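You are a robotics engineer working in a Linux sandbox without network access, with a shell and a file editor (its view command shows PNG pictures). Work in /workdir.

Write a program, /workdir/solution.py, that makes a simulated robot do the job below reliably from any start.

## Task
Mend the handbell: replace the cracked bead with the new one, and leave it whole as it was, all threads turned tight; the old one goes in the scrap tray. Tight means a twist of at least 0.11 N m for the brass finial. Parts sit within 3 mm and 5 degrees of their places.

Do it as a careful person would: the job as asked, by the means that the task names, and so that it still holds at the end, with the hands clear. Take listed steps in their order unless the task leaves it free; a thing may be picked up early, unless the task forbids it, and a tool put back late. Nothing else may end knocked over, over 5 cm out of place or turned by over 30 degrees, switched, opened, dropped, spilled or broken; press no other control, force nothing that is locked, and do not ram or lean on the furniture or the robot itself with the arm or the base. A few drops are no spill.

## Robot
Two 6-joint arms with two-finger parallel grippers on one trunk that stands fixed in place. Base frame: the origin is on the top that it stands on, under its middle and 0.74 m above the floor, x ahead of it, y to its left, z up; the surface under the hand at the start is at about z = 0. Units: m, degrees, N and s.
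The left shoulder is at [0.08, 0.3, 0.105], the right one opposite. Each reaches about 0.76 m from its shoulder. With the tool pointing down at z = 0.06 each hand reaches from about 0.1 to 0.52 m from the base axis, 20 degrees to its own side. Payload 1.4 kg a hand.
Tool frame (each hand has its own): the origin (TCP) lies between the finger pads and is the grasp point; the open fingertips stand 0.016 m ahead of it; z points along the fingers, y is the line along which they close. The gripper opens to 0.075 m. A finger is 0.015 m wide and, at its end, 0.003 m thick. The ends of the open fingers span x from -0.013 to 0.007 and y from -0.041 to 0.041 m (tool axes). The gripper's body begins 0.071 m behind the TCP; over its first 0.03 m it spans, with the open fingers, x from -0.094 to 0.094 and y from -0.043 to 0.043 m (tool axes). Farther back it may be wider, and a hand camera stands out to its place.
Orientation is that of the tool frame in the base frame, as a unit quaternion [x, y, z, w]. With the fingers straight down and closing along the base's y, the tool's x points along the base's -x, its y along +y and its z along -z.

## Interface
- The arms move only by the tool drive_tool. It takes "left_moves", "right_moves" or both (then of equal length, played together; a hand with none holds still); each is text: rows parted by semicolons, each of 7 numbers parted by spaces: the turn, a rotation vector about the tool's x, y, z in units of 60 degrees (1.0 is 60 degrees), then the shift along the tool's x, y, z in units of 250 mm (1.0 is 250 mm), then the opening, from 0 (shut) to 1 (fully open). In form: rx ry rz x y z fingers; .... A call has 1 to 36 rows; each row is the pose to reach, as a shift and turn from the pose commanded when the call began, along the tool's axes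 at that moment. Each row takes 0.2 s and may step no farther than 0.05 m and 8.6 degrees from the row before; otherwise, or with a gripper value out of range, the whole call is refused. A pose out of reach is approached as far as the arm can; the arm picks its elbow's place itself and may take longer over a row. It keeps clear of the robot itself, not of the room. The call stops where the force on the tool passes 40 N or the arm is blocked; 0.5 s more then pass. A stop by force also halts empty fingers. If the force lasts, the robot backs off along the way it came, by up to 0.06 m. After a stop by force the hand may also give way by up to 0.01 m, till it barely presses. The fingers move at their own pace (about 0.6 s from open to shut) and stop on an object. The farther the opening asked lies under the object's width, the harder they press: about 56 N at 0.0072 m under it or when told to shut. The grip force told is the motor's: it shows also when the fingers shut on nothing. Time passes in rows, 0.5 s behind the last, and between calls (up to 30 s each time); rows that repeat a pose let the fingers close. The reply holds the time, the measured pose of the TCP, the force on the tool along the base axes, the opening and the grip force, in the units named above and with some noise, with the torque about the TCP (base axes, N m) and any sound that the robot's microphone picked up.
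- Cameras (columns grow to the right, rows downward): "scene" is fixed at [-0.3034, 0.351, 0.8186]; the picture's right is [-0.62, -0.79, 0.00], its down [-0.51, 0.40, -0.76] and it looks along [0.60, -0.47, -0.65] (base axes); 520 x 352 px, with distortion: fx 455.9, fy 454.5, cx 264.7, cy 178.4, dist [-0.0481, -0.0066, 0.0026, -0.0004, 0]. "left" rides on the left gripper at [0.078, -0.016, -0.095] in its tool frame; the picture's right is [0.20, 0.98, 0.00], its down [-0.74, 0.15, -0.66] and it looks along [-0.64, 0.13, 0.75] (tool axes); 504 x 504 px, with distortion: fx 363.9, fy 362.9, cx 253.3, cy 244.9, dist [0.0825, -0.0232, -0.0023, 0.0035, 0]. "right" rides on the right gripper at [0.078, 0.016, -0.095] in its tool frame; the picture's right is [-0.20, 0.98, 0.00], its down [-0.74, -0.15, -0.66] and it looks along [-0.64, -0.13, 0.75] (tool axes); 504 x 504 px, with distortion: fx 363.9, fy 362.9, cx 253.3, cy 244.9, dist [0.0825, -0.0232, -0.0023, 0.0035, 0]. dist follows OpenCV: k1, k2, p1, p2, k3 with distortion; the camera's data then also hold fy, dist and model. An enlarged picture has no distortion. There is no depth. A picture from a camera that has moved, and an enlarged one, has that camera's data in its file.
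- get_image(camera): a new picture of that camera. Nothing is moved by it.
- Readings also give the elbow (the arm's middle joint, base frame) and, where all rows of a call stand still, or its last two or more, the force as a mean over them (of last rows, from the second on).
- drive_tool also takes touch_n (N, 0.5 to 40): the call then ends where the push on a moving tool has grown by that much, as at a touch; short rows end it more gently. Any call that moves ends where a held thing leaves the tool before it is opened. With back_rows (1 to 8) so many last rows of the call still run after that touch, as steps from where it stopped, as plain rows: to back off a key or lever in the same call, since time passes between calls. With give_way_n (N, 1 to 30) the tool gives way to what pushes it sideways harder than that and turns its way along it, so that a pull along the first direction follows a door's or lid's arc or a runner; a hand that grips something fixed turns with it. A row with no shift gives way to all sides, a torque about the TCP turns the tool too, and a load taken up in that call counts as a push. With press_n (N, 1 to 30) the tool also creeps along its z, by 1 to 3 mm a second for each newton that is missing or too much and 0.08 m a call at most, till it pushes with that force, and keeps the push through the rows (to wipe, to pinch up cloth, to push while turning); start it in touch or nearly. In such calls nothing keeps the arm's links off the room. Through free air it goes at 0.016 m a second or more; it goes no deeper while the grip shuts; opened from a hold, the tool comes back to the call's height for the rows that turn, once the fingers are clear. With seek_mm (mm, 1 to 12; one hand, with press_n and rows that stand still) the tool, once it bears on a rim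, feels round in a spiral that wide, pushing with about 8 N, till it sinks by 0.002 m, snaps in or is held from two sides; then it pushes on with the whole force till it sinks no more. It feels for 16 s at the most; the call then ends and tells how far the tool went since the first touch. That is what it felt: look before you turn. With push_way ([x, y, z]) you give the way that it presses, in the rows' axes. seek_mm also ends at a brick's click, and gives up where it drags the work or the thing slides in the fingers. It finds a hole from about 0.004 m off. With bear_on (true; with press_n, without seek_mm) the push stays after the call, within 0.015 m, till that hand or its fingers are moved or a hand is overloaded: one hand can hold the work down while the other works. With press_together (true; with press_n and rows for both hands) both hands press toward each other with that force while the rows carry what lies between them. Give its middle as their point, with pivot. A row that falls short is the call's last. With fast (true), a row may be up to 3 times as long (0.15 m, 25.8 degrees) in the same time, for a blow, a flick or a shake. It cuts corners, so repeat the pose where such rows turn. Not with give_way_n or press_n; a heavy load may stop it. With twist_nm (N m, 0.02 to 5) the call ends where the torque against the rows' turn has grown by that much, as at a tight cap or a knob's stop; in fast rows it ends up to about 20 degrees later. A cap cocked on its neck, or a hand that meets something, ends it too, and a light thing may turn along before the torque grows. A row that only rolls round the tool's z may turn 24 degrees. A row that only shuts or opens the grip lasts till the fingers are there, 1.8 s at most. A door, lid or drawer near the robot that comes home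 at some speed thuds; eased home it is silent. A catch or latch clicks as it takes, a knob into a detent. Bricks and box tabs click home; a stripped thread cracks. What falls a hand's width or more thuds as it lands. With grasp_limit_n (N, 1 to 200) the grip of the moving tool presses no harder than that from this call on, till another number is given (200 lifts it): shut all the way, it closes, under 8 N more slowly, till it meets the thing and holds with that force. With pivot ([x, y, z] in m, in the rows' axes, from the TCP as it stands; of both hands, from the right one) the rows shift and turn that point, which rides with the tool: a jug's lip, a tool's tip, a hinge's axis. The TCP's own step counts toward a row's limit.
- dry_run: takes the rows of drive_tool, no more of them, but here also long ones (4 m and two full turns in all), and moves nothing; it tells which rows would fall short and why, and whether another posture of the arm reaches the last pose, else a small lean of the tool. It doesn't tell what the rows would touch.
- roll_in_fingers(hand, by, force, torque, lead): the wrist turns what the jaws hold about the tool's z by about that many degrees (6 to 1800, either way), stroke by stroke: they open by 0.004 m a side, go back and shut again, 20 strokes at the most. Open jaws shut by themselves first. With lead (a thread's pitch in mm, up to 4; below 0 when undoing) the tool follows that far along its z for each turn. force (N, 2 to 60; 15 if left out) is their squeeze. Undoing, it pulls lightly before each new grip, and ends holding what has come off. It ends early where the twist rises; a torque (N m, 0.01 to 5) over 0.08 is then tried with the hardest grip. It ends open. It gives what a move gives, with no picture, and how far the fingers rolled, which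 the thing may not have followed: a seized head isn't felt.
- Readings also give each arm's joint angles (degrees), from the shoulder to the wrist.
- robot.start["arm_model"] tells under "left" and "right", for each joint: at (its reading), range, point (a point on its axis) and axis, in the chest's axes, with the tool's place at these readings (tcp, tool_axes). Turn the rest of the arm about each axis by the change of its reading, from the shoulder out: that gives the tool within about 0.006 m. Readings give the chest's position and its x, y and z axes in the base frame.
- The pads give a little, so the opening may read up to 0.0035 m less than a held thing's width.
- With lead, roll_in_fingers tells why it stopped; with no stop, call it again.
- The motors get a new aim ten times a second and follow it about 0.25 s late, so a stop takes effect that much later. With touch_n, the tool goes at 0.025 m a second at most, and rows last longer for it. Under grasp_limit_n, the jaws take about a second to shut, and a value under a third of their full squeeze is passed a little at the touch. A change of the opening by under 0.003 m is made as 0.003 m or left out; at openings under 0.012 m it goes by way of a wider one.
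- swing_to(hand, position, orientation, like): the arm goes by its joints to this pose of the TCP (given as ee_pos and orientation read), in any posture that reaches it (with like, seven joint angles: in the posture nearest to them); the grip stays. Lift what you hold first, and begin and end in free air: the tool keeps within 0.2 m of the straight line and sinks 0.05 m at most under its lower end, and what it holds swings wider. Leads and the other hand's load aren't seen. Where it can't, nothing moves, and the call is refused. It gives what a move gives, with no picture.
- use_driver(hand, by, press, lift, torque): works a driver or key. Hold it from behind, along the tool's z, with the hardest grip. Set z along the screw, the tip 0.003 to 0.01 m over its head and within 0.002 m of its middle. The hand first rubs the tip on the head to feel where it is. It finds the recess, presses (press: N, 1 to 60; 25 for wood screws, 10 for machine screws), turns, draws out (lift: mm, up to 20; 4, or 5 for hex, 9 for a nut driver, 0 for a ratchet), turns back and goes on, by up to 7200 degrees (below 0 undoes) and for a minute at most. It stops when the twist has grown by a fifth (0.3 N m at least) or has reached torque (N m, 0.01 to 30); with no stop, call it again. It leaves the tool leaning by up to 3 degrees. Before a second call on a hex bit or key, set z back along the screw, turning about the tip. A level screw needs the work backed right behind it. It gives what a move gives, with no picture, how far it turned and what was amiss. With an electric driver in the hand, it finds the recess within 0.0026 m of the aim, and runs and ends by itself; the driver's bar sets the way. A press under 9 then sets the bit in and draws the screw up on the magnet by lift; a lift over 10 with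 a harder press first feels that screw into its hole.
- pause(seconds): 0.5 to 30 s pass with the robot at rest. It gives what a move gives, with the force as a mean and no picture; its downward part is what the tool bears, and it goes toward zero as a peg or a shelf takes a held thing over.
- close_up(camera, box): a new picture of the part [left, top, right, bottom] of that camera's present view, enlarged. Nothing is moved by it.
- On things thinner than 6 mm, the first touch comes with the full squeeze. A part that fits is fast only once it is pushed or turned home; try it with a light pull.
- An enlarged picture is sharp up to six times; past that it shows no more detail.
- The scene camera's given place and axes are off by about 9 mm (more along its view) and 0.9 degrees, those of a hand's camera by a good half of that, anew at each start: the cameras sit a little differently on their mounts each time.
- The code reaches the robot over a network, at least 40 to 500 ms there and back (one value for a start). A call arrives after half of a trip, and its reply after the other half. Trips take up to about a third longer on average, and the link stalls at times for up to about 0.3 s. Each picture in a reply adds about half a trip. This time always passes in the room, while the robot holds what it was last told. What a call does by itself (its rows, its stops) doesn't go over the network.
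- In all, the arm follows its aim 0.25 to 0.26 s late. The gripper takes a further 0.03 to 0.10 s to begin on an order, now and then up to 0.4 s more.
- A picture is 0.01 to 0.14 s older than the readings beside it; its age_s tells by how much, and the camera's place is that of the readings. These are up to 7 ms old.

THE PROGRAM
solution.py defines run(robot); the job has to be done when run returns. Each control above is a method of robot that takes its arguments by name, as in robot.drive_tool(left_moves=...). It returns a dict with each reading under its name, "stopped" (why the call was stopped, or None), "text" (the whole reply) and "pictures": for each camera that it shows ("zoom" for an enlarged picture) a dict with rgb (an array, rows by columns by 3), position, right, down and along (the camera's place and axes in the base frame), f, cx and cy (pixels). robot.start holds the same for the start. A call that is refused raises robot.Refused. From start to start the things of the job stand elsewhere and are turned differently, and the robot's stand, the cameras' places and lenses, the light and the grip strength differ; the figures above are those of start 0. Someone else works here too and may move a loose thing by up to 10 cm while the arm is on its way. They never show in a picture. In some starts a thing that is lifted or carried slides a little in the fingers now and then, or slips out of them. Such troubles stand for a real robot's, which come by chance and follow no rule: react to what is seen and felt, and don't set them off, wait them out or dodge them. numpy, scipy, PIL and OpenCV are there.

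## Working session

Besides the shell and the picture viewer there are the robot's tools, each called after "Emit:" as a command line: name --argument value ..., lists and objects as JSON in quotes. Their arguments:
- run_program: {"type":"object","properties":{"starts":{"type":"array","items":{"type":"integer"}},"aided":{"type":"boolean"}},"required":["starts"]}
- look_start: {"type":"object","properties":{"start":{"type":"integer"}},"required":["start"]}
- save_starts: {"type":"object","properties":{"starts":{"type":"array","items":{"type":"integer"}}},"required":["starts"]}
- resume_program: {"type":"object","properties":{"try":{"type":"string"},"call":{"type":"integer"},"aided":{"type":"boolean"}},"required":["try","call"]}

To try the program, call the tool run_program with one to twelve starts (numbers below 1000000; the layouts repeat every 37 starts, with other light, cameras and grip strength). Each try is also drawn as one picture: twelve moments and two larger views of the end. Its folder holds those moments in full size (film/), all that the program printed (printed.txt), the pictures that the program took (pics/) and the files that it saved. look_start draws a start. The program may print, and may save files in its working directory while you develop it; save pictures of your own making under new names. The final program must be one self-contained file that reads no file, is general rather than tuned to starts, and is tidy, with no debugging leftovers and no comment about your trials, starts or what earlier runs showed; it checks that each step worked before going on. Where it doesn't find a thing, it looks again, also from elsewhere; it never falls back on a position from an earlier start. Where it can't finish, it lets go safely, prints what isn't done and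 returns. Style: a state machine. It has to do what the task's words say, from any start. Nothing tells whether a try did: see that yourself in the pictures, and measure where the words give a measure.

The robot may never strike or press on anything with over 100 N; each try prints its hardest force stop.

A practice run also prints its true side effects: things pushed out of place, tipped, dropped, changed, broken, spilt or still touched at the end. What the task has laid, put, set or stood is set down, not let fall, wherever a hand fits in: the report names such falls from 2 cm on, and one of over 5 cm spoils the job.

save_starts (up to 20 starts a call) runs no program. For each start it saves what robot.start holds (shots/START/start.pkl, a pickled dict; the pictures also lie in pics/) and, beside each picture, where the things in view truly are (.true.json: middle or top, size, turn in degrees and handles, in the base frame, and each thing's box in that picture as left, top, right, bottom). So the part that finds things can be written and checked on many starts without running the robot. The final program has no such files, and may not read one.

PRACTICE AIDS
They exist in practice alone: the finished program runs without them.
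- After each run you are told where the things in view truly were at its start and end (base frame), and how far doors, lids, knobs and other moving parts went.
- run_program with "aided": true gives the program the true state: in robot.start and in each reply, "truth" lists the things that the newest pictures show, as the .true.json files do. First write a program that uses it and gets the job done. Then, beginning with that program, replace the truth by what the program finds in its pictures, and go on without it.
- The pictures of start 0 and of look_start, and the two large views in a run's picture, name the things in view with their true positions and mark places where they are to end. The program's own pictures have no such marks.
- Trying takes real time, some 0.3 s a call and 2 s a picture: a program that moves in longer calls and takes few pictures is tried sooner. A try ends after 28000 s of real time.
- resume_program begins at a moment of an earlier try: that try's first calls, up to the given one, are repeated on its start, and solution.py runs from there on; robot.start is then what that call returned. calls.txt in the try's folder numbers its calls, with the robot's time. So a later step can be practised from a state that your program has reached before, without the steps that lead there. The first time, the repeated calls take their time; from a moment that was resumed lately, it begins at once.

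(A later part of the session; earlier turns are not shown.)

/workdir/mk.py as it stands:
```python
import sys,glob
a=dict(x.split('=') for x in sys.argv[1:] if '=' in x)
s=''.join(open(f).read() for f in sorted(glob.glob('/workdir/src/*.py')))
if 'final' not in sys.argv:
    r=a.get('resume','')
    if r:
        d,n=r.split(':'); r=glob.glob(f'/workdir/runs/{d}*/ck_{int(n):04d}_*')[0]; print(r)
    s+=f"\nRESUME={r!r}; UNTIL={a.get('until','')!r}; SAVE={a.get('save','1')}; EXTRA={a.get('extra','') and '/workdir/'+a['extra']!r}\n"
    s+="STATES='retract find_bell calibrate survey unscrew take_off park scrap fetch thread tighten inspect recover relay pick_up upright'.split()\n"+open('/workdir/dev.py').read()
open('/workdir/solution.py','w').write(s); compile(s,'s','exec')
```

```bash
cd /workdir && sed -n 275,385p src/e_job.py; cat src/d_room.py
```

```text
                return
        part.false_leads = []
        raise Trouble(f"the {part.name} is nowhere to be seen")

    # Steps that several states share

    def close_on(self, part, locate, R):
        """Centres the open fingers on a part, whose foot locate looks for, and grips it."""
        arm = self.arm
        for _ in range(3):
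            foot = locate()
            p, R = part.grasp(foot, R)
            miss = arm.pose[0] - p
            if norm(miss) > 0.012:
                raise Trouble(f"the {part.name} is not between the fingers")
            if norm(flat(miss)) < 1.2 * MM and abs(miss[2]) < 1.5 * MM or norm(arm.go(p, R, free=False)) < MM:
                break
        arm.fingers(0.0, grasp_limit_n=FULL_GRIP if part is self.finial else GRIP_FORCE)
        if abs(arm.width - part.width) > 3.5 * MM:
            arm.fingers(part.width + PLAY)
            raise Trouble(f"the fingers missed the {part.name}")
        p, R = arm.pose
        self.hold(part, foot - (foot + part.height / 2 * UP - p) @ R[:, 1] * R[:, 1], UP)
        self.regrip = False

    def locate_top(self):
        self.see_bell()
        return self.top_foot()

    def way_up(self, height):
        """Poses that lead straight up. Where the joints do not allow that, the tool turns to its usual attitude."""
        p, R = self.arm.pose
        ways = [between((p, R), (p + height * UP, end), 0.012, 6 * DEG) for end in (R, facing(self.arm, p))]
        return ways[0] if self.arm.can_follow(ways[0]) else ways[1]

    def let_go(self, lift):
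        poses = [self.arm.pose] * 5 + self.way_up(lift)
        opening, self.lost, self.held = self.held.width + PLAY, self.held, None
        self.arm.follow(poses, [0.0] + [opening] * len(poses))
        self.lost = None

    def turning_pose(self, foot, yaw):
        return self.finial.grasp(foot, facing(self.arm, self.bell, yaw, TURNING_PITCH))

    def stroke_range(self):
        """The yaws between which the hand can turn the finial."""
        ends = [next((yaw for yaw in way * np.arange(80, -31, -10) * DEG
                      if self.arm.can_follow([self.turning_pose(self.bell + (TIP + MM) * UP, yaw + way * 4 * DEG)])), 0.0)
                for way in (-1, 1)]
        if ends[1] - ends[0] < 30 * DEG:
            raise Trouble("the finial is out of reach")
        return ends

    def grip_finial(self, yaw):
        """Brings the open fingers round the finial at a yaw and grips it."""
        arm, opening = self.arm, self.finial.width + 0.02
        if norm(arm.pose[0] - self.finial.grasp(self.top_foot(), arm.pose[1])[0]) > 0.015:
            self.travel(*self.finial.grasp(self.top_foot() + 0.04 * UP, facing(arm, self.bell)), opening)
            arm.go(*self.turning_pose(self.locate_top(), 0))
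        begin = turn_vector(arm.pose[1] @ self.turning_pose(self.bell, 0)[1].T)[2]
        poses = [self.turning_pose(self.top_foot(), k) for k in np.linspace(begin, yaw, 2 + int(abs(yaw - begin) / (7 * DEG)))]
        poses = [arm.pose] * 3 + between(arm.pose, poses[0], 0.01, 6 * DEG) + poses[1:]
        self.held = None
        arm.follow(poses, [arm.opening] + [opening] * len(poses))
        self.close_on(self.finial, self.locate_top, poses[-1][1])

    def screw(self, angle, feel=False):
        """Turns the held finial; with feel, step by step until it is tight. Returns whether it is."""
        free = np.median(self.free_twists)

        def tight(twists):
            last = np.r_[np.zeros(5), twists][-5:] - free
            return last[-2:].min() > WELL_TIGHT or last.min() > TIGHT

        def next_step(twists):
            if not feel:
                return np.inf
            return 0 if tight(twists) else 5 * DEG if twists and twists[-1] > free + BEARING else 12 * DEG

        turned, twists = self.arm.press_and_turn(self.held_pose()[0], angle, next_step)
        self.rise = np.clip(self.rise + turned / (2 * np.pi) * THREAD_PITCH, 0, THREAD_TURNS * THREAD_PITCH)
        if angle < 0 and self.rise > 0.3 * THREAD_PITCH and not tight(twists):
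            self.free_twists += twists
        return tight(twists)

    def comes_off(self):
        """Lifts the finial and sees whether the beads stay behind; if not, it sets the bell down again."""
        arm, (p, R), lift = self.arm, self.arm.pose, 0.014
        arm.go(p + lift * UP, R, step=0.004, free=False)
        foot = self.held_pose()[0] - (self.seat(-1) + self.rise + lift / 2) * UP
        view = arm.look(box(foot, 0.018, self.seat(2) - lift, self.seat(-1) + lift))
        sighting = fit(view, self.bell_shapes()[4:6], foot, UP, prior(MM, 0.01), DEG, 9 * MM, finger_mask(view, arm))
        if sighting and sighting.share > 0.5 and (sighting.foot + self.seat(3) * (sighting.axis - UP))[2] < foot[2]:
            return True
        arm.go(p, R, step=0.004, free=False)
        return False

    def free_spots(self):
        """Places on the table where the hand has room to stand the held part and to take it again, with its poses."""
        arm, spots = self.arm, []
        columns = np.array(self.columns())
        for radius in np.arange(0.21, 0.35, 0.015):
            for azimuth in np.arange(-1.5, 1.5, 0.015 / radius):
                spot = arm.base + radius * heading(azimuth)
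                gap = (np.linalg.norm(columns[:, :2] - spot[:2], axis=1) - columns[:, 2]).min()
                if 0.11 < spot[0] < LEAFLET_FOOT - 0.045 and -0.43 < spot[1] < 0.38 and gap > 0.03 and norm(spot - self.bell) > 0.09:
                    crowding = max(0.042 - gap, 0) + (max(0.08 - norm(spot - self.new.place), 0) if self.new.place is not None else 0)
                    spots.append((norm(spot - self.bell) + 10 * crowding + 2 * max(0.24 - radius, 0), spot))
        for _, spot in sorted(spots, key=lambda item: item[0]):
            plain = [self.finial.grasp(spot + height * UP, facing(arm, spot)) for height in (HOVER, -0.012)]
            if clearance(plain, hull(0.045), columns, 0).min() < ROOM_ENOUGH or not arm.can_follow(plain):


# ---------------------------------------------------------------- the room

PITCH = 20 * DEG
TRAVEL_HEIGHT = 0.215
HOVER = 0.035
ROOM_ENOUGH = 12 * MM
FINGER_ROOM = 0.059  # how far behind the tool's origin the space between the fingers is free
LEAFLET_FOOT, LEAFLET_HEIGHT, LEAFLET_LEAN = 0.33, 0.27, 20 * DEG


def finger_section(z):
    """The back edge and the thickness of a finger at a place along the tool."""
    return np.interp(-z, [-0.016, 0.035, 0.063], [-0.005, -0.045, -0.094]), np.interp(-z, [-0.016, 0.07], [0.004, 0.025])


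def hull(width):
    """Spheres (x, y, z, radius) in the tool's frame that cover the gripper."""
    spheres = []
    for z in np.arange(0.014, -0.07, -0.007):
        back, thickness = finger_section(z)
        for x in np.linspace(back + thickness / 2, 0.006 - thickness / 2, 2 + int(-back / 0.012)):
            spheres += [(x, side * (width + thickness) / 2, z, thickness / 2) for side in (-1, 1)]
    spheres += [(x, y, -0.083, 0.012) for x in np.linspace(-0.084, -0.002, 7) for y in np.linspace(-0.033, 0.033, 6)]
    spheres += [(x, y, -0.107, 0.02) for x in np.linspace(0.015, 0.083, 4) for y in (-0.017, 0.017)]
    spheres += [(-0.044, 0, z, 0.036) for z in (-0.11, -0.14, -0.17, -0.2)] + [(-0.105, 0, -0.16, 0.036)]
    return np.array(spheres)


def clearance(poses, spheres, columns, farthest):
    """For each pose, the gap between the spheres and upright columns (x, y, radius, top) or the leaflet.

    The leaflet stands ahead of the work, behind the farthest thing that is to be reached.
    """
    points = np.array([p + spheres[:, :3] @ R.T for p, R in poses])
    behind = (max(LEAFLET_FOOT, farthest + 0.045) - points[..., 0]) * np.cos(LEAFLET_LEAN) + points[..., 2] * np.sin(LEAFLET_LEAN)
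    gaps = np.maximum(behind, points[..., 2] - LEAFLET_HEIGHT)
    for x, y, radius, top in columns:
        aside, above = np.hypot(points[..., 0] - x, points[..., 1] - y) - radius, points[..., 2] - top
        gaps = np.minimum(gaps, np.where((aside > 0) & (above > 0), np.hypot(aside, above), np.maximum(aside, above)))
    return (gaps - spheres[:, 3]).min(1)


def off_table(pose, spheres):
    """Whether all of the gripper but the fingers' ends is well above the table."""
    behind = spheres[spheres[:, 2] < -0.015]
    return (pose[0][2] + behind[:, :3] @ pose[1][2] - behind[:, 3]).min() > 0.008


def on_bench(point):
    """Whether a point lies on the bench's free part, off the robot's feet."""
    feet = np.array([(0, 0), (0.05, 0.3), (0.05, -0.3)])
    return 0.03 < point[0] < 0.55 and abs(point[1]) < 0.55 and np.linalg.norm(feet - point[:2], axis=1).min() > 0.085


def facing(arm, point, yaw=0.0, pitch=PITCH):
    """The attitude that leans away from the arm's base toward a point."""
    return attitude(bearing(point - arm.base) + yaw, pitch)


def post(arm, azimuth, radius=0.19):
    """A pose above everything on the table."""
    return arm.base + radius * heading(azimuth) + (TRAVEL_HEIGHT + 0.01) * UP, attitude(azimuth, PITCH)


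def swing(arm, start, end):
    """Poses from one pose to another that come no nearer to the arm's base than those two."""
    least = min(norm(flat(p) - arm.base) for p, _ in (start, end))
    return [(p + max(least / norm(flat(p) - arm.base) - 1, 0) * (flat(p) - arm.base), R)
            for p, R in between(start, end, 0.025, 6 * DEG)]


def climb(arm, pose, level, aside):
    """The stops on the way from a pose up to a level, where the tool takes its usual attitude if it must.

    Aside: from a pose near the arm's base, the tool first moves outward.
    """
    p, R = pose
    out = flat(p) - arm.base
    if aside and norm(out) < 0.2 and p[2] < 0.1:
        return [pose] + climb(arm, (arm.base + 0.21 * unit(out) + 0.09 * UP, facing(arm, p)), level, False)
    top = flat(p) + max(p[2], level) * UP
    if arm.solve(top, R) is not None:
        return [pose, (top, R)]
    middle = flat(p) + max(p[2], 0.13) * UP, R
    return [pose, middle, post(arm, bearing(p - arm.base), np.clip(norm(flat(p) - arm.base), 0.17, 0.36))]


def routes(arm, goal):
    """Ways to a goal that the joints allow, from the lowest to the highest."""
    start = arm.pose
    for aside in (False, True):
        for level in (0.0, 0.09, 0.14, TRAVEL_HEIGHT):
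            stops = climb(arm, start, level, aside) + climb(arm, goal, level, aside)[::-1]
            poses = [pose for a, b in zip(stops, stops[1:]) if norm(a[0] - b[0]) + norm(a[1] - b[1]) > 1e-6
                     for pose in swing(arm, a, b)] + [goal]
            if arm.reaches(poses):
                yield poses


def finger_mask(view, arm):
    """Where the fingers are in a picture of their hand."""
    p, R = arm.pose
    mask = np.zeros(view.grey.shape, "u1")
    for side in (-1, 1):
        corners = []
        for z in (0.017, -0.04):
            back, thickness = finger_section(z)
            corners += [(x, side * (arm.width / 2 + y), z) for x in (back, 0.007) for y in (0, thickness)]
        pixels = np.clip(view.pixel(p + np.array(corners) @ R.T), -9000, 9000)
        cv2.fillConvexPoly(mask, cv2.convexHull(pixels.astype("i4")), 1)
    return mask
```

```bash
cd /workdir && cat src/a_geom.py src/b_vision.py
```

```text
"""Mends the handbell: takes the handle apart, swaps the cracked bead and builds it up again.

Lengths are in metres and angles in radians unless a name or a comment says otherwise.
"""
import cv2
import numpy as np
from scipy.spatial.transform import Rotation

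UP = np.array([0.0, 0.0, 1.0])
MM = 0.001
DEG = np.pi / 180


# ---------------------------------------------------------------- geometry

def norm(v):
    return float(np.linalg.norm(v))


def unit(v):
    return np.asarray(v, float) / np.linalg.norm(v, axis=-1, keepdims=True)


def flat(v):
    return np.array([v[0], v[1], 0.0])


def heading(angle):
    return np.array([np.cos(angle), np.sin(angle), 0.0])


def bearing(v):
    return float(np.arctan2(v[1], v[0]))


def turn(v):
    """The rotation matrix of a rotation vector."""
    return cv2.Rodrigues(np.array(v, float))[0]


def turn_vector(R):
    return Rotation.from_matrix(R).as_rotvec()


def attitude(azimuth, pitch):
    """Tool axes that point down, lean outward by pitch and close across the azimuth."""
    return turn(azimuth * UP) @ turn([0, -pitch, 0]) @ np.diag([-1.0, 1.0, -1.0])


def across(axis):
    """Two unit vectors square to the axis, as columns."""
    u = unit(np.cross([0, 1, 0] if abs(axis[1]) < 0.8 else [0, 0, -1], axis))
    return np.array([u, np.cross(axis, u)]).T


class Chain:
    """The nominal kinematics of one arm."""

    JOINTS = [0, 1, 3, 4, 5, 6]
    MASSES = [1.2, 0.9, 0.45, 0.4, 0.7]

    def __init__(self, start, hand):
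        model, chest = start["arm_model"][hand], np.array(start["chest position"])
        self.home = np.radians(model["at"])[self.JOINTS]
        self.limits = np.radians(model["range"])[self.JOINTS]
        self.points = np.array(model["point"])[self.JOINTS] + chest
        self.axes = unit(np.array(model["axis"])[self.JOINTS])
        self.tcp = np.array(model["tcp"]) + chest
        self.tool = Rotation.from_matrix(np.array(model["tool_axes"]).T).as_matrix()
        self.base = flat(self.points[0])

    def forward(self, q):
        """The tool's place and axes, and a point and the axis of each joint."""
        R, shift, points, axes = np.eye(3), np.zeros(3), [], []
        for point, axis, angle in zip(self.points, self.axes, q - self.home):
            points.append(R @ point + shift)
            axes.append(R @ axis)
            R = R @ turn(axis * angle)
            shift = points[-1] - R @ point
        return R @ self.tcp + shift, R @ self.tool, np.array(points), np.array(axes)

    def inverse(self, p, R, q):
        """The joint angles near q for a pose, and whether they meet it."""
        q = q.copy()
        for _ in range(25):
            at, tool, points, axes = self.forward(q)
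            error = np.r_[p - at, turn_vector(R @ tool.T)]
            if np.abs(error).max() < 1e-5:
                return q, True
            J = np.vstack([np.cross(axes, at - points).T, axes.T])
            step = np.linalg.solve(J.T @ J + 1e-5 * np.eye(6), J.T @ error)
            q = q + step * min(1.0, 0.5 / np.abs(step).max())
        return q, False

    def weight_torques(self, q):
        """Roughly what gravity loads each joint with, in N m."""
        p, R, points, axes = self.forward(q)
        centres = np.vstack([(points[1:4] + points[2:5]) / 2, points[5], p + R @ [-0.04, 0, -0.09]])
        masses = np.triu(np.ones((6, 5)), -1) * self.MASSES
        moments = masses @ centres - masses.sum(1)[:, None] * points
        return (np.cross(moments, -9.81 * UP) * axes).sum(1)


# ---------------------------------------------------------------- the things and their shapes

def lathe(points):
    """The outline of a turned shape from (radius, height) pairs in mm, closed on its axis."""
    return np.array([(0, points[0][1]), *points, (0, points[-1][1])], float) * MM


def mirrored(lower, height):
    return lathe(lower + [(r, height - z) for r, z in lower[::-1] if 2 * z < height])


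BODY = lathe([(38, 0), (35.1, 4.1), (29.8, 12.7), (25.2, 23.6), (22.6, 38), (20.2, 49.5),
              (15.2, 56.6), (8.7, 59.9), (8.5, 62)])
ROD = lathe([(2.4, 62), (2.4, 152.4), (0.8, 154)])
BALL = mirrored([(7.4, 0), (9.6, 2), (11.05, 4), (12.2, 6), (13.25, 9), (13.6, 12)], 24)
FLUTED = mirrored([(7.3, 0), (9.8, 2.5)], 10)
BARREL = mirrored([(7.6, 0), (9, 4), (9.9, 8), (10.2, 12.5)], 25)
FACETED = mirrored([(7.3, 0), (10.2, 1.8), (11.95, 4.5), (12.35, 7.5)], 15)
KNOB = lathe([(7, 0), (7, 2.6), (12.1, 7.4), (12.15, 16.8), (10.1, 20.7), (5.3, 23.7), (1.4, 24)])
SHOULDER, TIP, HOLE = BODY[-1, 1], ROD[-1, 1], 4.0 * MM

# Hue and its tolerance in degrees, and the least saturation.
HUES = {"gold": (43, 12, 0.36), "orange": (21, 12, 0.45), "green": (140, 35, 0.22),
        "purple": (272, 28, 0.25), "red": (0, 11, 0.4)}


# ---------------------------------------------------------------- seeing

def sample(image, pixels):
    grid = pixels.reshape(len(pixels), -1, 2).astype("f4")
    values = cv2.remap(image, grid, None, cv2.INTER_LINEAR, borderMode=cv2.BORDER_REPLICATE)
    return values.reshape(pixels.shape[:-1] + image.shape[2:])


def colour_cast(picture):
    rgb = picture["rgb"].reshape(-1, 3).astype("f4") + 1
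    grey = rgb[(rgb.min(1) > 0.72 * rgb.max(1)) & (rgb.mean(1) > 70) & (rgb.max(1) < 250)]
    return np.median(grey / grey.mean(1, keepdims=True), 0) if len(grey) > 500 else np.ones(3, "f4")


def camera_pose(picture):
    axes = np.array([picture["right"], picture["down"], picture["along"]]).T
    return np.array(picture["position"]), Rotation.from_matrix(axes).as_matrix()


class View:
    """A picture without distortion or colour cast, and where it was taken from."""

    def __init__(self, picture, cast):
        rgb = np.ascontiguousarray(picture["rgb"])
        self.f, self.centre = picture["f"], np.array([picture["cx"], picture["cy"]], float)
        self.size = np.array(rgb.shape[1::-1])
        if "dist" in picture:
            given, ideal = (np.array([[self.f, 0, self.centre[0]], [0, fy, self.centre[1]], [0, 0, 1]])
                            for fy in (picture["fy"], self.f))
            maps = cv2.initUndistortRectifyMap(given, np.array(picture["dist"], float), None, ideal,
                                               rgb.shape[1::-1], cv2.CV_32FC1)
            rgb = cv2.remap(rgb, *maps, cv2.INTER_CUBIC, borderMode=cv2.BORDER_REPLICATE)
        self.rgb = ((rgb.astype("f4") + 1) / cast).astype("f4")
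        self.grey = self.rgb.mean(2)
        self.pos, self.R = camera_pose(picture)
        self.joints = None
        self.colours = {}

    def pixel(self, points):
        d = (points - self.pos) @ self.R
        return self.centre + self.f * d[..., :2] / np.maximum(d[..., 2:], 1e-3)

    def ray(self, pixels):
        d = (np.asarray(pixels) - self.centre) / self.f
        return unit(np.concatenate([d, np.ones_like(d[..., :1])], -1) @ self.R.T)

    def on_level(self, pixels, height):
        d = self.ray(pixels)
        return self.pos + d * (height - self.pos[2]) / np.minimum(d[..., 2:], -1e-3)

    def holds(self, pixels, border=3):
        return ((pixels > border) & (pixels < self.size - 1 - border)).all(-1)

    def frame(self, points):
        """The square to enlarge in order to see the points."""
        pixels = np.clip(self.pixel(points), 0, self.size)
        half = int(np.clip(np.ptp(pixels, axis=0).max() / 2, self.size.max() / 10, self.size.min() / 2))
        x, y = np.clip((pixels.min(0) + pixels.max(0)) / 2, half, self.size - half).astype(int).tolist()
        return [x - half, y - half, x + half, y + half]

    def colour(self, name):
        """How well each pixel matches the colour, from 0 to 1."""
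        if name not in self.colours:
            hsv = cv2.cvtColor(cv2.GaussianBlur(self.rgb, (0, 0), 0.7), cv2.COLOR_RGB2HSV)
            hue, tolerance, saturation = HUES[name]
            off = np.abs((hsv[..., 0] - hue + 180) % 360 - 180)
            self.colours[name] = (np.clip((tolerance - off) / 4 + 0.5, 0, 1)
                                  * np.clip((hsv[..., 1] - saturation) / 0.16 + 0.5, 0, 1)
                                  * np.clip((hsv[..., 2] - 15) / 10, 0, 1)).astype("f4")
        return self.colours[name]

    def silhouette(self, shapes, foot, axis):
        mask = np.zeros(self.grey.shape, "u1")
        angles = np.linspace(0, 2 * np.pi, 40, endpoint=False)
        ring = np.c_[np.cos(angles), np.sin(angles)] @ across(axis).T
        for outline, _ in shapes:
            rings = self.pixel(foot + outline[:, 0, None, None] * ring + outline[:, 1, None, None] * axis)
            rings = np.round(np.clip(rings, -5000, 5000) * 8).astype("i4")
            for k in range(len(outline) - 1):
                cv2.fillConvexPoly(mask, cv2.convexHull(rings[k:k + 2].reshape(-1, 2)), 1, shift=3)
        return mask


def contour(outline, foot, axis, eye, step):
    """Points on the rim of a turned shape as the eye sees it, and their outward normals."""
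    height = (eye - foot) @ axis
    toward = eye - foot - height * axis
    distance, toward = norm(toward), unit(toward)
    edges = np.diff(outline, axis=0)
    lengths = np.linalg.norm(edges, axis=1)
    normals = np.c_[edges[:, 1], -edges[:, 0]] / lengths[:, None]
    grazing = ((outline[:-1] - [0, height]) * normals).sum(1) / (normals[:, 0] * distance + 1e-12)
    angles = np.arccos(np.clip(grazing, -1, 1))
    rows = []
    for k, edge in enumerate(edges):
        if abs(grazing[k]) < 1:
            count = int(lengths[k] / step + 0.7)
            rows += [(*(outline[k] + (i + 0.5) / count * edge), angles[k], *normals[k]) for i in range(count)]
        if k and edges[k - 1, 0] * edge[1] > edges[k - 1, 1] * edge[0]:
            sweep = angles[k] - angles[k - 1]
            count = int(abs(sweep) * outline[k, 0] / step + 0.6)
            for i in range(count):
                angle = angles[k - 1] + (i + 0.5) / count * sweep
                normal = np.array([height - outline[k, 1], outline[k, 0] - distance * np.cos(angle)])
                rows.append((*outline[k], angle, *(normal * np.sign(normal @ (normals[k] + normals[k - 1])))))
    rows = np.array(rows).reshape(-1, 5)
    r, z, angle, outward, upward = np.vstack([rows, rows * [1, 1, -1, 1, 1]]).T[:, :, None]
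    radial = np.cos(angle) * toward + np.sin(angle) * np.cross(axis, toward)
    return foot + r * radial + z * axis, unit(outward * radial + upward * axis)


def hole_rim(outline, foot, axis, eye):
    """Points round the mouth of a bead's hole on the side of the eye, and their outward normals."""
    angles = np.linspace(0, 2 * np.pi, 24, endpoint=False)
    outward = np.c_[np.cos(angles), np.sin(angles)] @ across(axis).T
    middle = foot + outline[-1, 1] / 2 * axis
    return middle + np.sign((eye - middle) @ axis) * (middle - foot) + HOLE * outward, outward


def colour_edges(view, colour, pixels, normals, reach, width):
    """How far along each normal the colour ends, in pixels, and whether it clearly does."""
    half = int(width)
    steps = np.arange(-int(reach) - half, int(reach) + half + 1)
    sums = np.cumsum(sample(view.colour(colour), pixels[:, None] + steps[:, None] * normals[:, None]), 1)
    drop = (2 * sums[:, half:-half] - sums[:, :-2 * half] - sums[:, 2 * half:]) / half
    steps = steps[half:-half]
    best = np.argmax(drop - 0.15 * (steps / reach) ** 2, 1)
    return steps[best] + 0.5, drop[np.arange(len(best)), best] > 0.5


def sharp_edges(view, pixels, normals, reach, width):
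    """How far along each normal lies a sharp edge with calm beyond it, for the best shift of the whole rim."""
    half = int(2 * (reach + 2 * width)) + 14
    steps = np.arange(-half, half + 1) / 2
    lines, aside = pixels[:, None] + steps[:, None] * normals[:, None], normals[:, None, ::-1] * [1.2, -1.2]
    rgb = np.mean([sample(view.rgb, lines + k * aside) for k in (-1, 0, 1)], 0)
    step = np.linalg.norm(rgb[:, 4:] - rgb[:, :-4], axis=2) / (40 + (rgb[:, 4:] + rgb[:, :-4]).mean(2) / 2)
    sums = np.cumsum(step, 1)
    calm = np.maximum(step[:, :-12] - (sums[:, 12:] - sums[:, 4:-8]) / 8, 0)
    strength, steps = calm / (calm + 0.15), steps[2:-14]
    spots = np.arange(len(pixels))
    grid = np.linspace(-reach, reach, 2 * int(2 * reach / width) + 1)
    shifts = np.array([(u, v) for u in grid for v in grid if np.hypot(u, v) <= reach])
    near = cv2.dilate(strength.astype("f4"), np.ones((1, 2 * int(width / 2) + 1), "u1"))
    votes = near[spots, np.round(2 * (shifts @ normals.T - steps[0])).astype(int)].sum(1)
    expected = normals @ shifts[np.argmax(votes * (1 - 0.1 * (shifts ** 2).sum(1) / reach ** 2))]
    best = np.argmax(strength * np.exp(-0.5 * ((steps - expected[:, None]) / width) ** 2), 1)
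    around = np.clip(best[:, None] + np.arange(-3, 4), 0, len(steps) - 1)
    weights = step[spots[:, None], around] ** 2 + 1e-9
    return (weights * steps[around]).sum(1) / weights.sum(1), calm[spots, best] > 0.04


def find_edges(view, shapes, foot, axis, reach, hidden, by_colour):
    """Rim points of the shapes that the picture should show, their normals, their matches and which are clear."""
    covered, rims = view.silhouette(shapes, foot, axis), []
    scale = view.f / norm(foot + shapes[-1][0][-1, 1] / 2 * axis - view.pos)
    for outline, colour in shapes:
        points, outward = contour(outline, foot, axis, view.pos, float(np.clip(4 / scale, 0.7 * MM, 2 * MM)))
        rims.append((points, outward, colour, True))
        if len(shapes) == 1 and outline[-2, 0] > HOLE and not by_colour:
            rims.append((*hole_rim(outline, foot, axis, view.pos), colour, False))
    found = []
    for points, outward, colour, outer in rims:
        pixels = view.pixel(points)
        normals = unit(view.pixel(points + 1e-4 * outward) - pixels)
        seen = view.holds(pixels, 5)
        if seen.any():
            seen &= (sample(hidden, pixels) == 0) & ((sample(covered, pixels + 2 * normals) == 0) | (not outer))
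        if seen.any() and (colour in HUES or len(shapes) == 1):
            found.append([points[seen], pixels[seen], normals[seen], np.full(seen.sum(), outer)])
            if by_colour:
                found[-1] += colour_edges(view, colour, pixels[seen], normals[seen], max(reach * scale, 3), max(4, MM * scale))
    if not found:
        return None
    points, pixels, normals, outer, *matches = (np.concatenate(column) for column in zip(*found))
    offsets, clear = matches or sharp_edges(view, pixels, normals, max(reach * scale, 1.5), max(0.4 * MM * scale, 1.5))
    return points, normals, offsets, clear, outer


def spread(point, foot, shift, tilt):
    """The covariance of the foot and lean of an upright thing that comes of a shift and of a tilt about a point."""
    turns = np.vstack([np.cross(np.eye(3), foot - point).T, np.cross(np.eye(3), UP).T[:2]])
    return tilt ** 2 * turns @ turns.T + np.diag([shift ** 2] * 3 + [0, 0])


class Sighting:
    """The pose of a turned thing as a picture gives it, and the share of its rim that matched."""

    def __init__(self, view, foot, axis, covariance, matched, share):
        self.view, self.foot, self.axis, self.covariance = view, foot, axis, covariance
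        self.matched, self.share = matched, share


def fit(view, shapes, foot, axis, shift, tilt, reach, hidden):
    """Fits the rims of turned shapes to a picture, from a guess within about reach.

    The guess counts for as much as the covariance of its shift and the spread of its tilt say.
    """
    height = np.mean([outline[:, 1].mean() for outline, _ in shapes])
    middle, guess, upright = foot + height * axis, foot + height * axis, axis
    scale = view.f / norm(middle - view.pos)
    fine = max(0.5, 0.2 * MM * scale)
    stiffness = np.diag([0, 0, 0, tilt ** -2, tilt ** -2, (fine / 2) ** -2])
    stiffness[:3, :3] = np.linalg.inv(shift)
    stages = [(reach, False)] if shapes[0][1] not in HUES else [(way, True) for way in np.geomspace(reach, 2.5 * MM, int(reach / 0.002) or 1)]
    for reach, by_colour in stages + [(2.5 * MM, False), (MM, False), (0.4 * MM, False)]:
        edges = find_edges(view, shapes, middle - height * axis, axis, reach, hidden, by_colour)
        if edges is None or edges[3].sum() < 8:
            return None
        points, normals, offsets, clear, outer = edges
        lean, arms, pixels = across(axis), points - middle, view.pixel(points)
        moves = [np.broadcast_to(e, arms.shape) for e in np.eye(3)] + [np.cross(np.cross(axis, e), arms) for e in lean.T]
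        J = np.array([((view.pixel(points + 1e-5 * move) - pixels) * normals).sum(1) / 1e-5 for move in moves] + [outer]).T
        drift, change = np.r_[middle - guess, -upright @ lean, 0], np.zeros(6)
        blur = 2.5 * fine if by_colour else fine
        for k in range(7):
            tolerance = max(1.5 * blur, reach * scale * 0.6 ** k)
            weights = clear * 0.1 / blur ** 2 / (1 + ((J @ change - offsets) / tolerance) ** 2) ** 2
            information = J.T @ (weights[:, None] * J) + stiffness
            change = np.linalg.solve(information, J.T @ (weights * offsets) - stiffness @ drift)
        middle, axis = middle + change[:3], unit(axis + lean @ change[3:5])
    to_foot = np.eye(5, 6)
    to_foot[:3, 3:5] = -height * lean
    matched = clear & (np.abs(J @ change - offsets) < 2 * fine)
    return Sighting(view, middle - height * axis, axis, to_foot @ np.linalg.inv(information) @ to_foot.T,
                    int(matched.sum()), float(matched.mean()))


def likeness(view, shapes, places):
    """How much the picture looks as if coloured shapes stood upright at each of the places."""
    rays = unit(places - view.pos)
    side = unit(np.cross(rays, UP))
    above, scores = np.cross(side, rays), []
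    for outline, colour in shapes:
        if colour not in HUES or outline[:, 0].max() < 5 * MM:
            continue
        height = outline[[0, -1], 1].mean()
        radius, middles = np.interp(height, outline[1:-1, 1], outline[1:-1, 0]), places + height * UP
        inner, outer = [0 * side, 0.65 * side, -0.65 * side], [1.7 * side, -1.7 * side]
        if len(shapes) == 1:
            inner, outer = inner + [0.55 * above, -0.55 * above], outer + [1.7 * above, -1.7 * above]
        inside, outside = (np.mean([sample(view.colour(colour), view.pixel(middles + radius * way)) for way in ways], 0)
                           for ways in (inner, outer))
        scores.append(view.holds(view.pixel(middles)) * (inside - outside))
    return np.mean(scores, 0)


def silver_likeness(view, shapes, places):
    """How much the picture shows a dark hole in a bright colourless ring at each of the places."""
    top = places + shapes[0][0][-1, 1] * UP
    rgb = cv2.GaussianBlur(view.rgb, (0, 0), max(0.8 * MM * view.f / norm(top.mean((0, 1)) - view.pos), 0.3))
    ring = np.array([sample(rgb, view.pixel(top + 0.006 * heading(k * np.pi / 4))) for k in range(8)])
    colour, hole = ring.mean(0), sample(rgb, view.pixel(top - MM * UP)).mean(-1)
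    contrast = (np.sort(ring.mean(-1), 0)[1] - hole) / (colour.mean(-1) + 20)
    return view.holds(view.pixel(top)) * np.minimum(3 * contrast, 1) * (np.ptp(colour, axis=-1) < 0.2 * colour.max(-1))


def candidates(view, shapes, centre, extent, hidden=None):
    """The likeliest places of upright shapes on the table round a centre, best first."""
    offsets = np.arange(-extent, extent, 1.5 * MM if len(shapes) == 1 else 3 * MM)
    grid = flat(centre) + np.dstack([*np.meshgrid(offsets, offsets), np.zeros((len(offsets),) * 2)])
    score = (likeness if shapes[0][1] in HUES else silver_likeness)(view, shapes, grid)
    score, found = cv2.GaussianBlur(score.astype("f4"), (0, 0), 0.8), []
    if hidden is not None:
        score[sample(hidden, view.pixel(grid + shapes[0][0][-1, 1] / 2 * UP)) > 0] = 0
    while score.max() > 0.35 and len(found) < 6:
        found.append(grid[np.unravel_index(score.argmax(), score.shape)])
        score[np.linalg.norm(grid - found[-1], axis=2) < 0.02] = 0
    return found


def tray_middle(view):
    """The middle of the red tray, if the picture shows all of it."""
    mask = cv2.morphologyEx((view.colour("red") > 0.5).astype("u1"), cv2.MORPH_CLOSE, np.ones((5, 5), "u1"))
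    for blob in cv2.findContours(mask, cv2.RETR_EXTERNAL, cv2.CHAIN_APPROX_NONE)[0]:
        pixels = blob[:, 0].astype(float)
        if len(pixels) < 40 or not view.holds(pixels, 1).all():
            continue
        middle, sides, _ = cv2.minAreaRect(view.on_level(pixels, 0.013)[:, :2].astype("f4"))
        if 0.065 < min(sides) < 0.135 and 0.095 < max(sides) < 0.17 and norm(middle) < 0.6:
            return flat(middle)
    return None


def find_fingertip(view, guess, closing):
    """The pixel of the point of a dark finger, looked for round a guess of its place."""
    ahead = unit(np.cross(closing, guess - view.pos))
    ahead *= np.sign(view.pixel(guess)[1] - view.pixel(guess + MM * ahead)[1])
    steps = np.arange(-170, 170) * 0.1 * MM
    pixels = view.pixel(guess + steps[None, :, None] * closing - steps[:, None, None] * ahead)
    grey = sample(view.grey, pixels)
    dark, light = np.percentile(grey[-30:], 15), np.median(grey[:170])
    mask = cv2.morphologyEx((grey < dark + 0.4 * (light - dark)).astype("u1"), cv2.MORPH_OPEN, np.ones((7, 7), "u1"))
    count, labels, boxes, _ = cv2.connectedComponentsWithStats(mask)
    if count < 2 or light < 1.5 * dark:
        return None
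    finger = np.bincount(labels[-1], minlength=count)[1:].argmax() + 1
    top = boxes[finger, cv2.CC_STAT_TOP]
    if not 6 < top < 310 or not 15 < (labels[top + 12] == finger).sum() < 70:
        return None
    return pixels[top, int(np.flatnonzero(labels[top + 12] == finger).mean())]
```

```bash
cd /workdir && python mk.py
```

```text
(no output)
```

Emit:
run_program --starts '[31,27,0,10]' --aided true

```text
start 31: the program ran to its end; ended at 382 s after 238 calls; force stops 0; side effects: bl low is still touched; picture: runs/039_start31/film.png
truly, at the start (base frame, m): brass bell middle [0.271, 0.189, 0.077], turned -87.0 degrees; new bead middle [0.243, -0.025, 0.012], turned -81.0 degrees; green barrel bead middle [0.271, 0.189, 0.108], turned -87.0 degrees; orange faceted bead middle [0.271, 0.189, 0.128], turned -87.0 degrees; brass finial middle [0.271, 0.189, 0.158], turned -87.0 degrees; cracked bead middle [0.271, 0.189, 0.074], turned -87.0 degrees; scrap top [0.135, 0.036, 0.004], turned 154.0 degrees; pink bead stock jar middle [0.53, -0.41, 0.054], turned -81.0 degrees; white stone middle [0.205, 0.445, 0.007], turned -90.0 degrees; leaflet middle [0.476, -0.047, 0.133], turned -96.0 degrees; red stone middle [0.205, 0.505, 0.009], turned -90.0 degrees; red stone middle [0.14, 0.445, 0.009], turned -90.0 degrees; white stone middle [0.14, 0.505, 0.007], turned -90.0 degrees; scrap tray middle [0.135, 0.036, 0.012], turned 154.0 degrees; leaflet middle [0.494, 0.69, 0.133], turned -90.0 degrees
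truly, at the end (base frame, m): brass bell middle [0.269, 0.185, 0.077], turned -87.0 degrees; new bead middle [0.243, -0.025, 0.012], turned -81.0 degrees; silver fluted bead middle [0.314, 0.442, 0.212], turned -30.0 degrees; green barrel bead middle [0.279, 0.345, 0.013], turned -43.0 degrees; orange faceted bead middle [0.268, 0.277, 0.008], turned -64.0 degrees; silver fluted bead middle [0.272, 0.047, 0.005], turned -108.0 degrees; brass finial middle [0.239, 0.099, 0.012], turned -64.0 degrees; cracked bead middle [0.27, 0.185, 0.074], turned -87.0 degrees; scrap top [0.135, 0.036, 0.004], turned 154.0 degrees; teal stone middle [0.27, 0.445, 0.009], turned -90.0 degrees; blue stone middle [0.27, 0.505, 0.008], turned -90.0 degrees; pink bead stock jar middle [0.53, -0.41, 0.054], turned -81.0 degrees; leaflet middle [0.494, 0.69, 0.133], turned -90.0 degrees; gilt collar middle [0.233, 0.69, 0.019], turned -90.0 degrees; leaflet middle [0.476, -0.047, 0.133], turned -96.0 degrees
#234 park: there is no room for the lower silver bead
#236 park: there is no room for the lower silver bead
#236 park: there is no room for the lower silver bead
#236 park: there is no room for the lower silver bead
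#236 park: there is no room for the lower silver bead
#236 park: there is no room for the lower silver bead
#236 park: there is no room for the lower silver bead
#236 park: there is no room for the lower silver bead
#236 park: there is no room for the lower silver bead
Giving up: there is no room for the lower silver bead.
calls 238 t 382 cpu 13 last park

start 27: the program ran to its end; ended at 1113 s after 1108 calls; force stops 0; side effects: none; picture: runs/039_start27/film.png
truly, at the start (base frame, m): brass bell middle [0.103, -0.133, 0.077], turned -97.0 degrees; new bead middle [0.131, -0.212, 0.012], turned -127.0 degrees; silver fluted bead middle [0.103, -0.133, 0.091], turned -97.0 degrees; green barrel bead middle [0.103, -0.133, 0.108], turned -97.0 degrees; orange faceted bead middle [0.103, -0.133, 0.128], turned -97.0 degrees; silver fluted bead middle [0.103, -0.133, 0.141], turned -97.0 degrees; brass finial middle [0.103, -0.133, 0.158], turned -97.0 degrees; cracked bead middle [0.103, -0.133, 0.074], turned -97.0 degrees; scrap top [0.29, 0.06, 0.004], turned -90.0 degrees; teal stone middle [0.32, 0.295, 0.009], turned -90.0 degrees; blue stone middle [0.32, 0.355, 0.008], turned -90.0 degrees; leaflet middle [0.453, -0.193, 0.133], turned -89.0 degrees; white stone middle [0.255, 0.295, 0.007], turned -90.0 degrees; red stone middle [0.255, 0.355, 0.009], turned -90.0 degrees; red stone middle [0.19, 0.295, 0.009], turned -90.0 degrees; white stone middle [0.19, 0.355, 0.007], turned -90.0 degrees
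truly, at the end (base frame, m): brass bell middle [0.103, -0.135, 0.077], turned -99.0 degrees; new bead middle [0.103, -0.135, 0.074], turned -73.0 degrees; silver fluted bead middle [0.103, -0.135, 0.091], turned -96.0 degrees; green barrel bead middle [0.103, -0.135, 0.109], turned -66.0 degrees; orange faceted bead middle [0.103, -0.135, 0.129], turned -102.0 degrees; silver fluted bead middle [0.228, -0.048, 0.01], turned 106.0 degrees; brass finial middle [0.213, -0.113, 0.012], turned -115.0 degrees; cracked bead middle [0.314, 0.078, 0.016], turned -93.0 degrees; scrap top [0.295, 0.059, 0.004], turned -91.0 degrees; gilt collar middle [0.283, 0.54, 0.019], turned -90.0 degrees; blue stone middle [0.32, 0.355, 0.008], turned -90.0 degrees; red stone middle [0.255, 0.355, 0.009], turned -90.0 degrees; white stone middle [0.19, 0.355, 0.007], turned -90.0 degrees; teal stone middle [0.32, 0.295, 0.009], turned -90.0 degrees; white stone middle [0.255, 0.295, 0.007], turned -90.0 degrees; leaflet middle [0.544, 0.54, 0.133], turned -90.0 degrees
#386 fetch: the new bead is not where it was
#571 thread: the upper silver bead does not go on the rod
#586 park: the upper silver bead is not where it was
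#684 fetch: the upper silver bead is not where it was
#728 fetch: the upper silver bead is not where it was
#811 fetch: the upper silver bead is not where it was
#895 fetch: the upper silver bead is not where it was
#971 fetch: the upper silver bead is nowhere to be seen
#1076 fetch: the upper silver bead is not where it was
#1106 fetch: the upper silver bead is not where it was
Giving up: the upper silver bead is not where it was.
calls 1108 t 1113 cpu 44 last fetch

start 0: the program ran to its end; ended at 227 s after 163 calls; force stops 0; side effects: none; picture: runs/039_start0/film.png
truly, at the start (base frame, m): brass bell middle [0.236, -0.077, 0.077], turned -141.0 degrees; new bead middle [0.241, -0.168, 0.012], turned -82.0 degrees; silver fluted bead middle [0.236, -0.077, 0.091], turned -141.0 degrees; green barrel bead middle [0.236, -0.077, 0.108], turned -141.0 degrees; orange faceted bead middle [0.236, -0.077, 0.128], turned -141.0 degrees; silver fluted bead middle [0.236, -0.077, 0.141], turned -141.0 degrees; brass finial middle [0.236, -0.077, 0.158], turned -141.0 degrees; cracked bead middle [0.236, -0.077, 0.074], turned -141.0 degrees; scrap top [0.39, 0.11, 0.004], turned -90.0 degrees; teal stone middle [0.42, 0.345, 0.009], turned -90.0 degrees; leaflet middle [0.511, -0.223, 0.133], turned -81.0 degrees; white stone middle [0.355, 0.345, 0.007], turned -90.0 degrees; blue stone middle [0.42, 0.405, 0.008], turned -90.0 degrees; red stone middle [0.355, 0.405, 0.009], turned -90.0 degrees; red stone middle [0.29, 0.345, 0.009], turned -90.0 degrees; white stone middle [0.29, 0.405, 0.007], turned -90.0 degrees
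truly, at the end (base frame, m): brass bell middle [0.236, -0.077, 0.077], turned -141.0 degrees; new bead middle [0.241, -0.168, 0.012], turned -82.0 degrees; silver fluted bead middle [0.236, -0.077, 0.091], turned -141.0 degrees; green barrel bead middle [0.236, -0.077, 0.108], turned -141.0 degrees; orange faceted bead middle [0.236, -0.077, 0.128], turned -141.0 degrees; silver fluted bead middle [0.236, -0.077, 0.141], turned -141.0 degrees; brass finial middle [0.236, -0.077, 0.158], turned -141.0 degrees; cracked bead middle [0.236, -0.077, 0.074], turned -141.0 degrees; scrap top [0.39, 0.11, 0.004], turned -90.0 degrees; white stone middle [0.29, 0.405, 0.007], turned -90.0 degrees; red stone middle [0.355, 0.405, 0.009], turned -90.0 degrees; red stone middle [0.29, 0.345, 0.009], turned -90.0 degrees; white stone middle [0.355, 0.345, 0.007], turned -90.0 degrees; blue stone middle [0.42, 0.405, 0.008], turned -90.0 degrees; gilt collar middle [0.383, 0.59, 0.019], turned -90.0 degrees; teal stone middle [0.42, 0.345, 0.009], turned -90.0 degrees
#65 survey: the right arm finds no free way
#77 survey: the right arm finds no free way
#89 survey: the right arm finds no free way
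#101 survey: the right arm finds no free way
#113 survey: the right arm finds no free way
#125 survey: the right arm finds no free way
#137 survey: the right arm finds no free way
#149 survey: the right arm finds no free way
#161 survey: the right arm finds no free way
Giving up: the right arm finds no free way.
calls 163 t 227 cpu 11 last survey

start 10: the program ran to its end; ended at 840 s after 562 calls; force stops 0; side effects: none; picture: runs/039_start10/film.png
truly, at the start (base frame, m): brass bell middle [0.291, -0.102, 0.077], turned -83.0 degrees; new bead middle [0.288, -0.153, 0.012], turned -68.0 degrees; silver fluted bead middle [0.291, -0.102, 0.091], turned -83.0 degrees; green barrel bead middle [0.291, -0.102, 0.108], turned -83.0 degrees; orange faceted bead middle [0.291, -0.102, 0.128], turned -83.0 degrees; silver fluted bead middle [0.291, -0.102, 0.141], turned -83.0 degrees; brass finial middle [0.291, -0.102, 0.158], turned -83.0 degrees; cracked bead middle [0.291, -0.102, 0.074], turned -83.0 degrees; scrap top [0.37, 0.052, 0.004], turned 131.0 degrees; teal stone middle [0.42, 0.445, 0.009], turned -90.0 degrees; white stone middle [0.355, 0.445, 0.007], turned -90.0 degrees; red stone middle [0.29, 0.445, 0.009], turned -90.0 degrees; blue stone middle [0.42, 0.505, 0.008], turned -90.0 degrees; red stone middle [0.355, 0.505, 0.009], turned -90.0 degrees; white stone middle [0.29, 0.505, 0.007], turned -90.0 degrees; scrap tray middle [0.37, 0.052, 0.012], turned 131.0 degrees
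truly, at the end (base frame, m): brass bell middle [0.288, -0.103, 0.077], turned -84.0 degrees; new bead middle [0.288, -0.103, 0.074], turned -103.0 degrees; silver fluted bead middle [0.288, -0.103, 0.091], turned -85.0 degrees; green barrel bead middle [0.288, -0.103, 0.108], turned -84.0 degrees; orange faceted bead middle [0.288, -0.103, 0.128], turned -86.0 degrees; silver fluted bead middle [0.288, -0.103, 0.141], turned -87.0 degrees; brass finial middle [0.288, -0.103, 0.158], turned -68.0 degrees; cracked bead middle [0.373, 0.053, 0.016], turned -75.0 degrees; scrap top [0.37, 0.052, 0.004], turned 131.0 degrees; red stone middle [0.29, 0.445, 0.009], turned -90.0 degrees; white stone middle [0.355, 0.445, 0.007], turned -90.0 degrees; white stone middle [0.29, 0.505, 0.007], turned -90.0 degrees; red stone middle [0.355, 0.505, 0.009], turned -90.0 degrees; teal stone middle [0.42, 0.445, 0.009], turned -90.0 degrees; blue stone middle [0.42, 0.505, 0.008], turned -90.0 degrees; gilt collar middle [0.383, 0.69, 0.019], turned -90.0 degrees
tight 0.08 [0.09, 0.1, 0.12, 0.13, 0.19, 0.24, 0.29, 0.33] grip 60.4
rise 0.07 troubles 0
calls 562 t 840 cpu 26 last inspect
```

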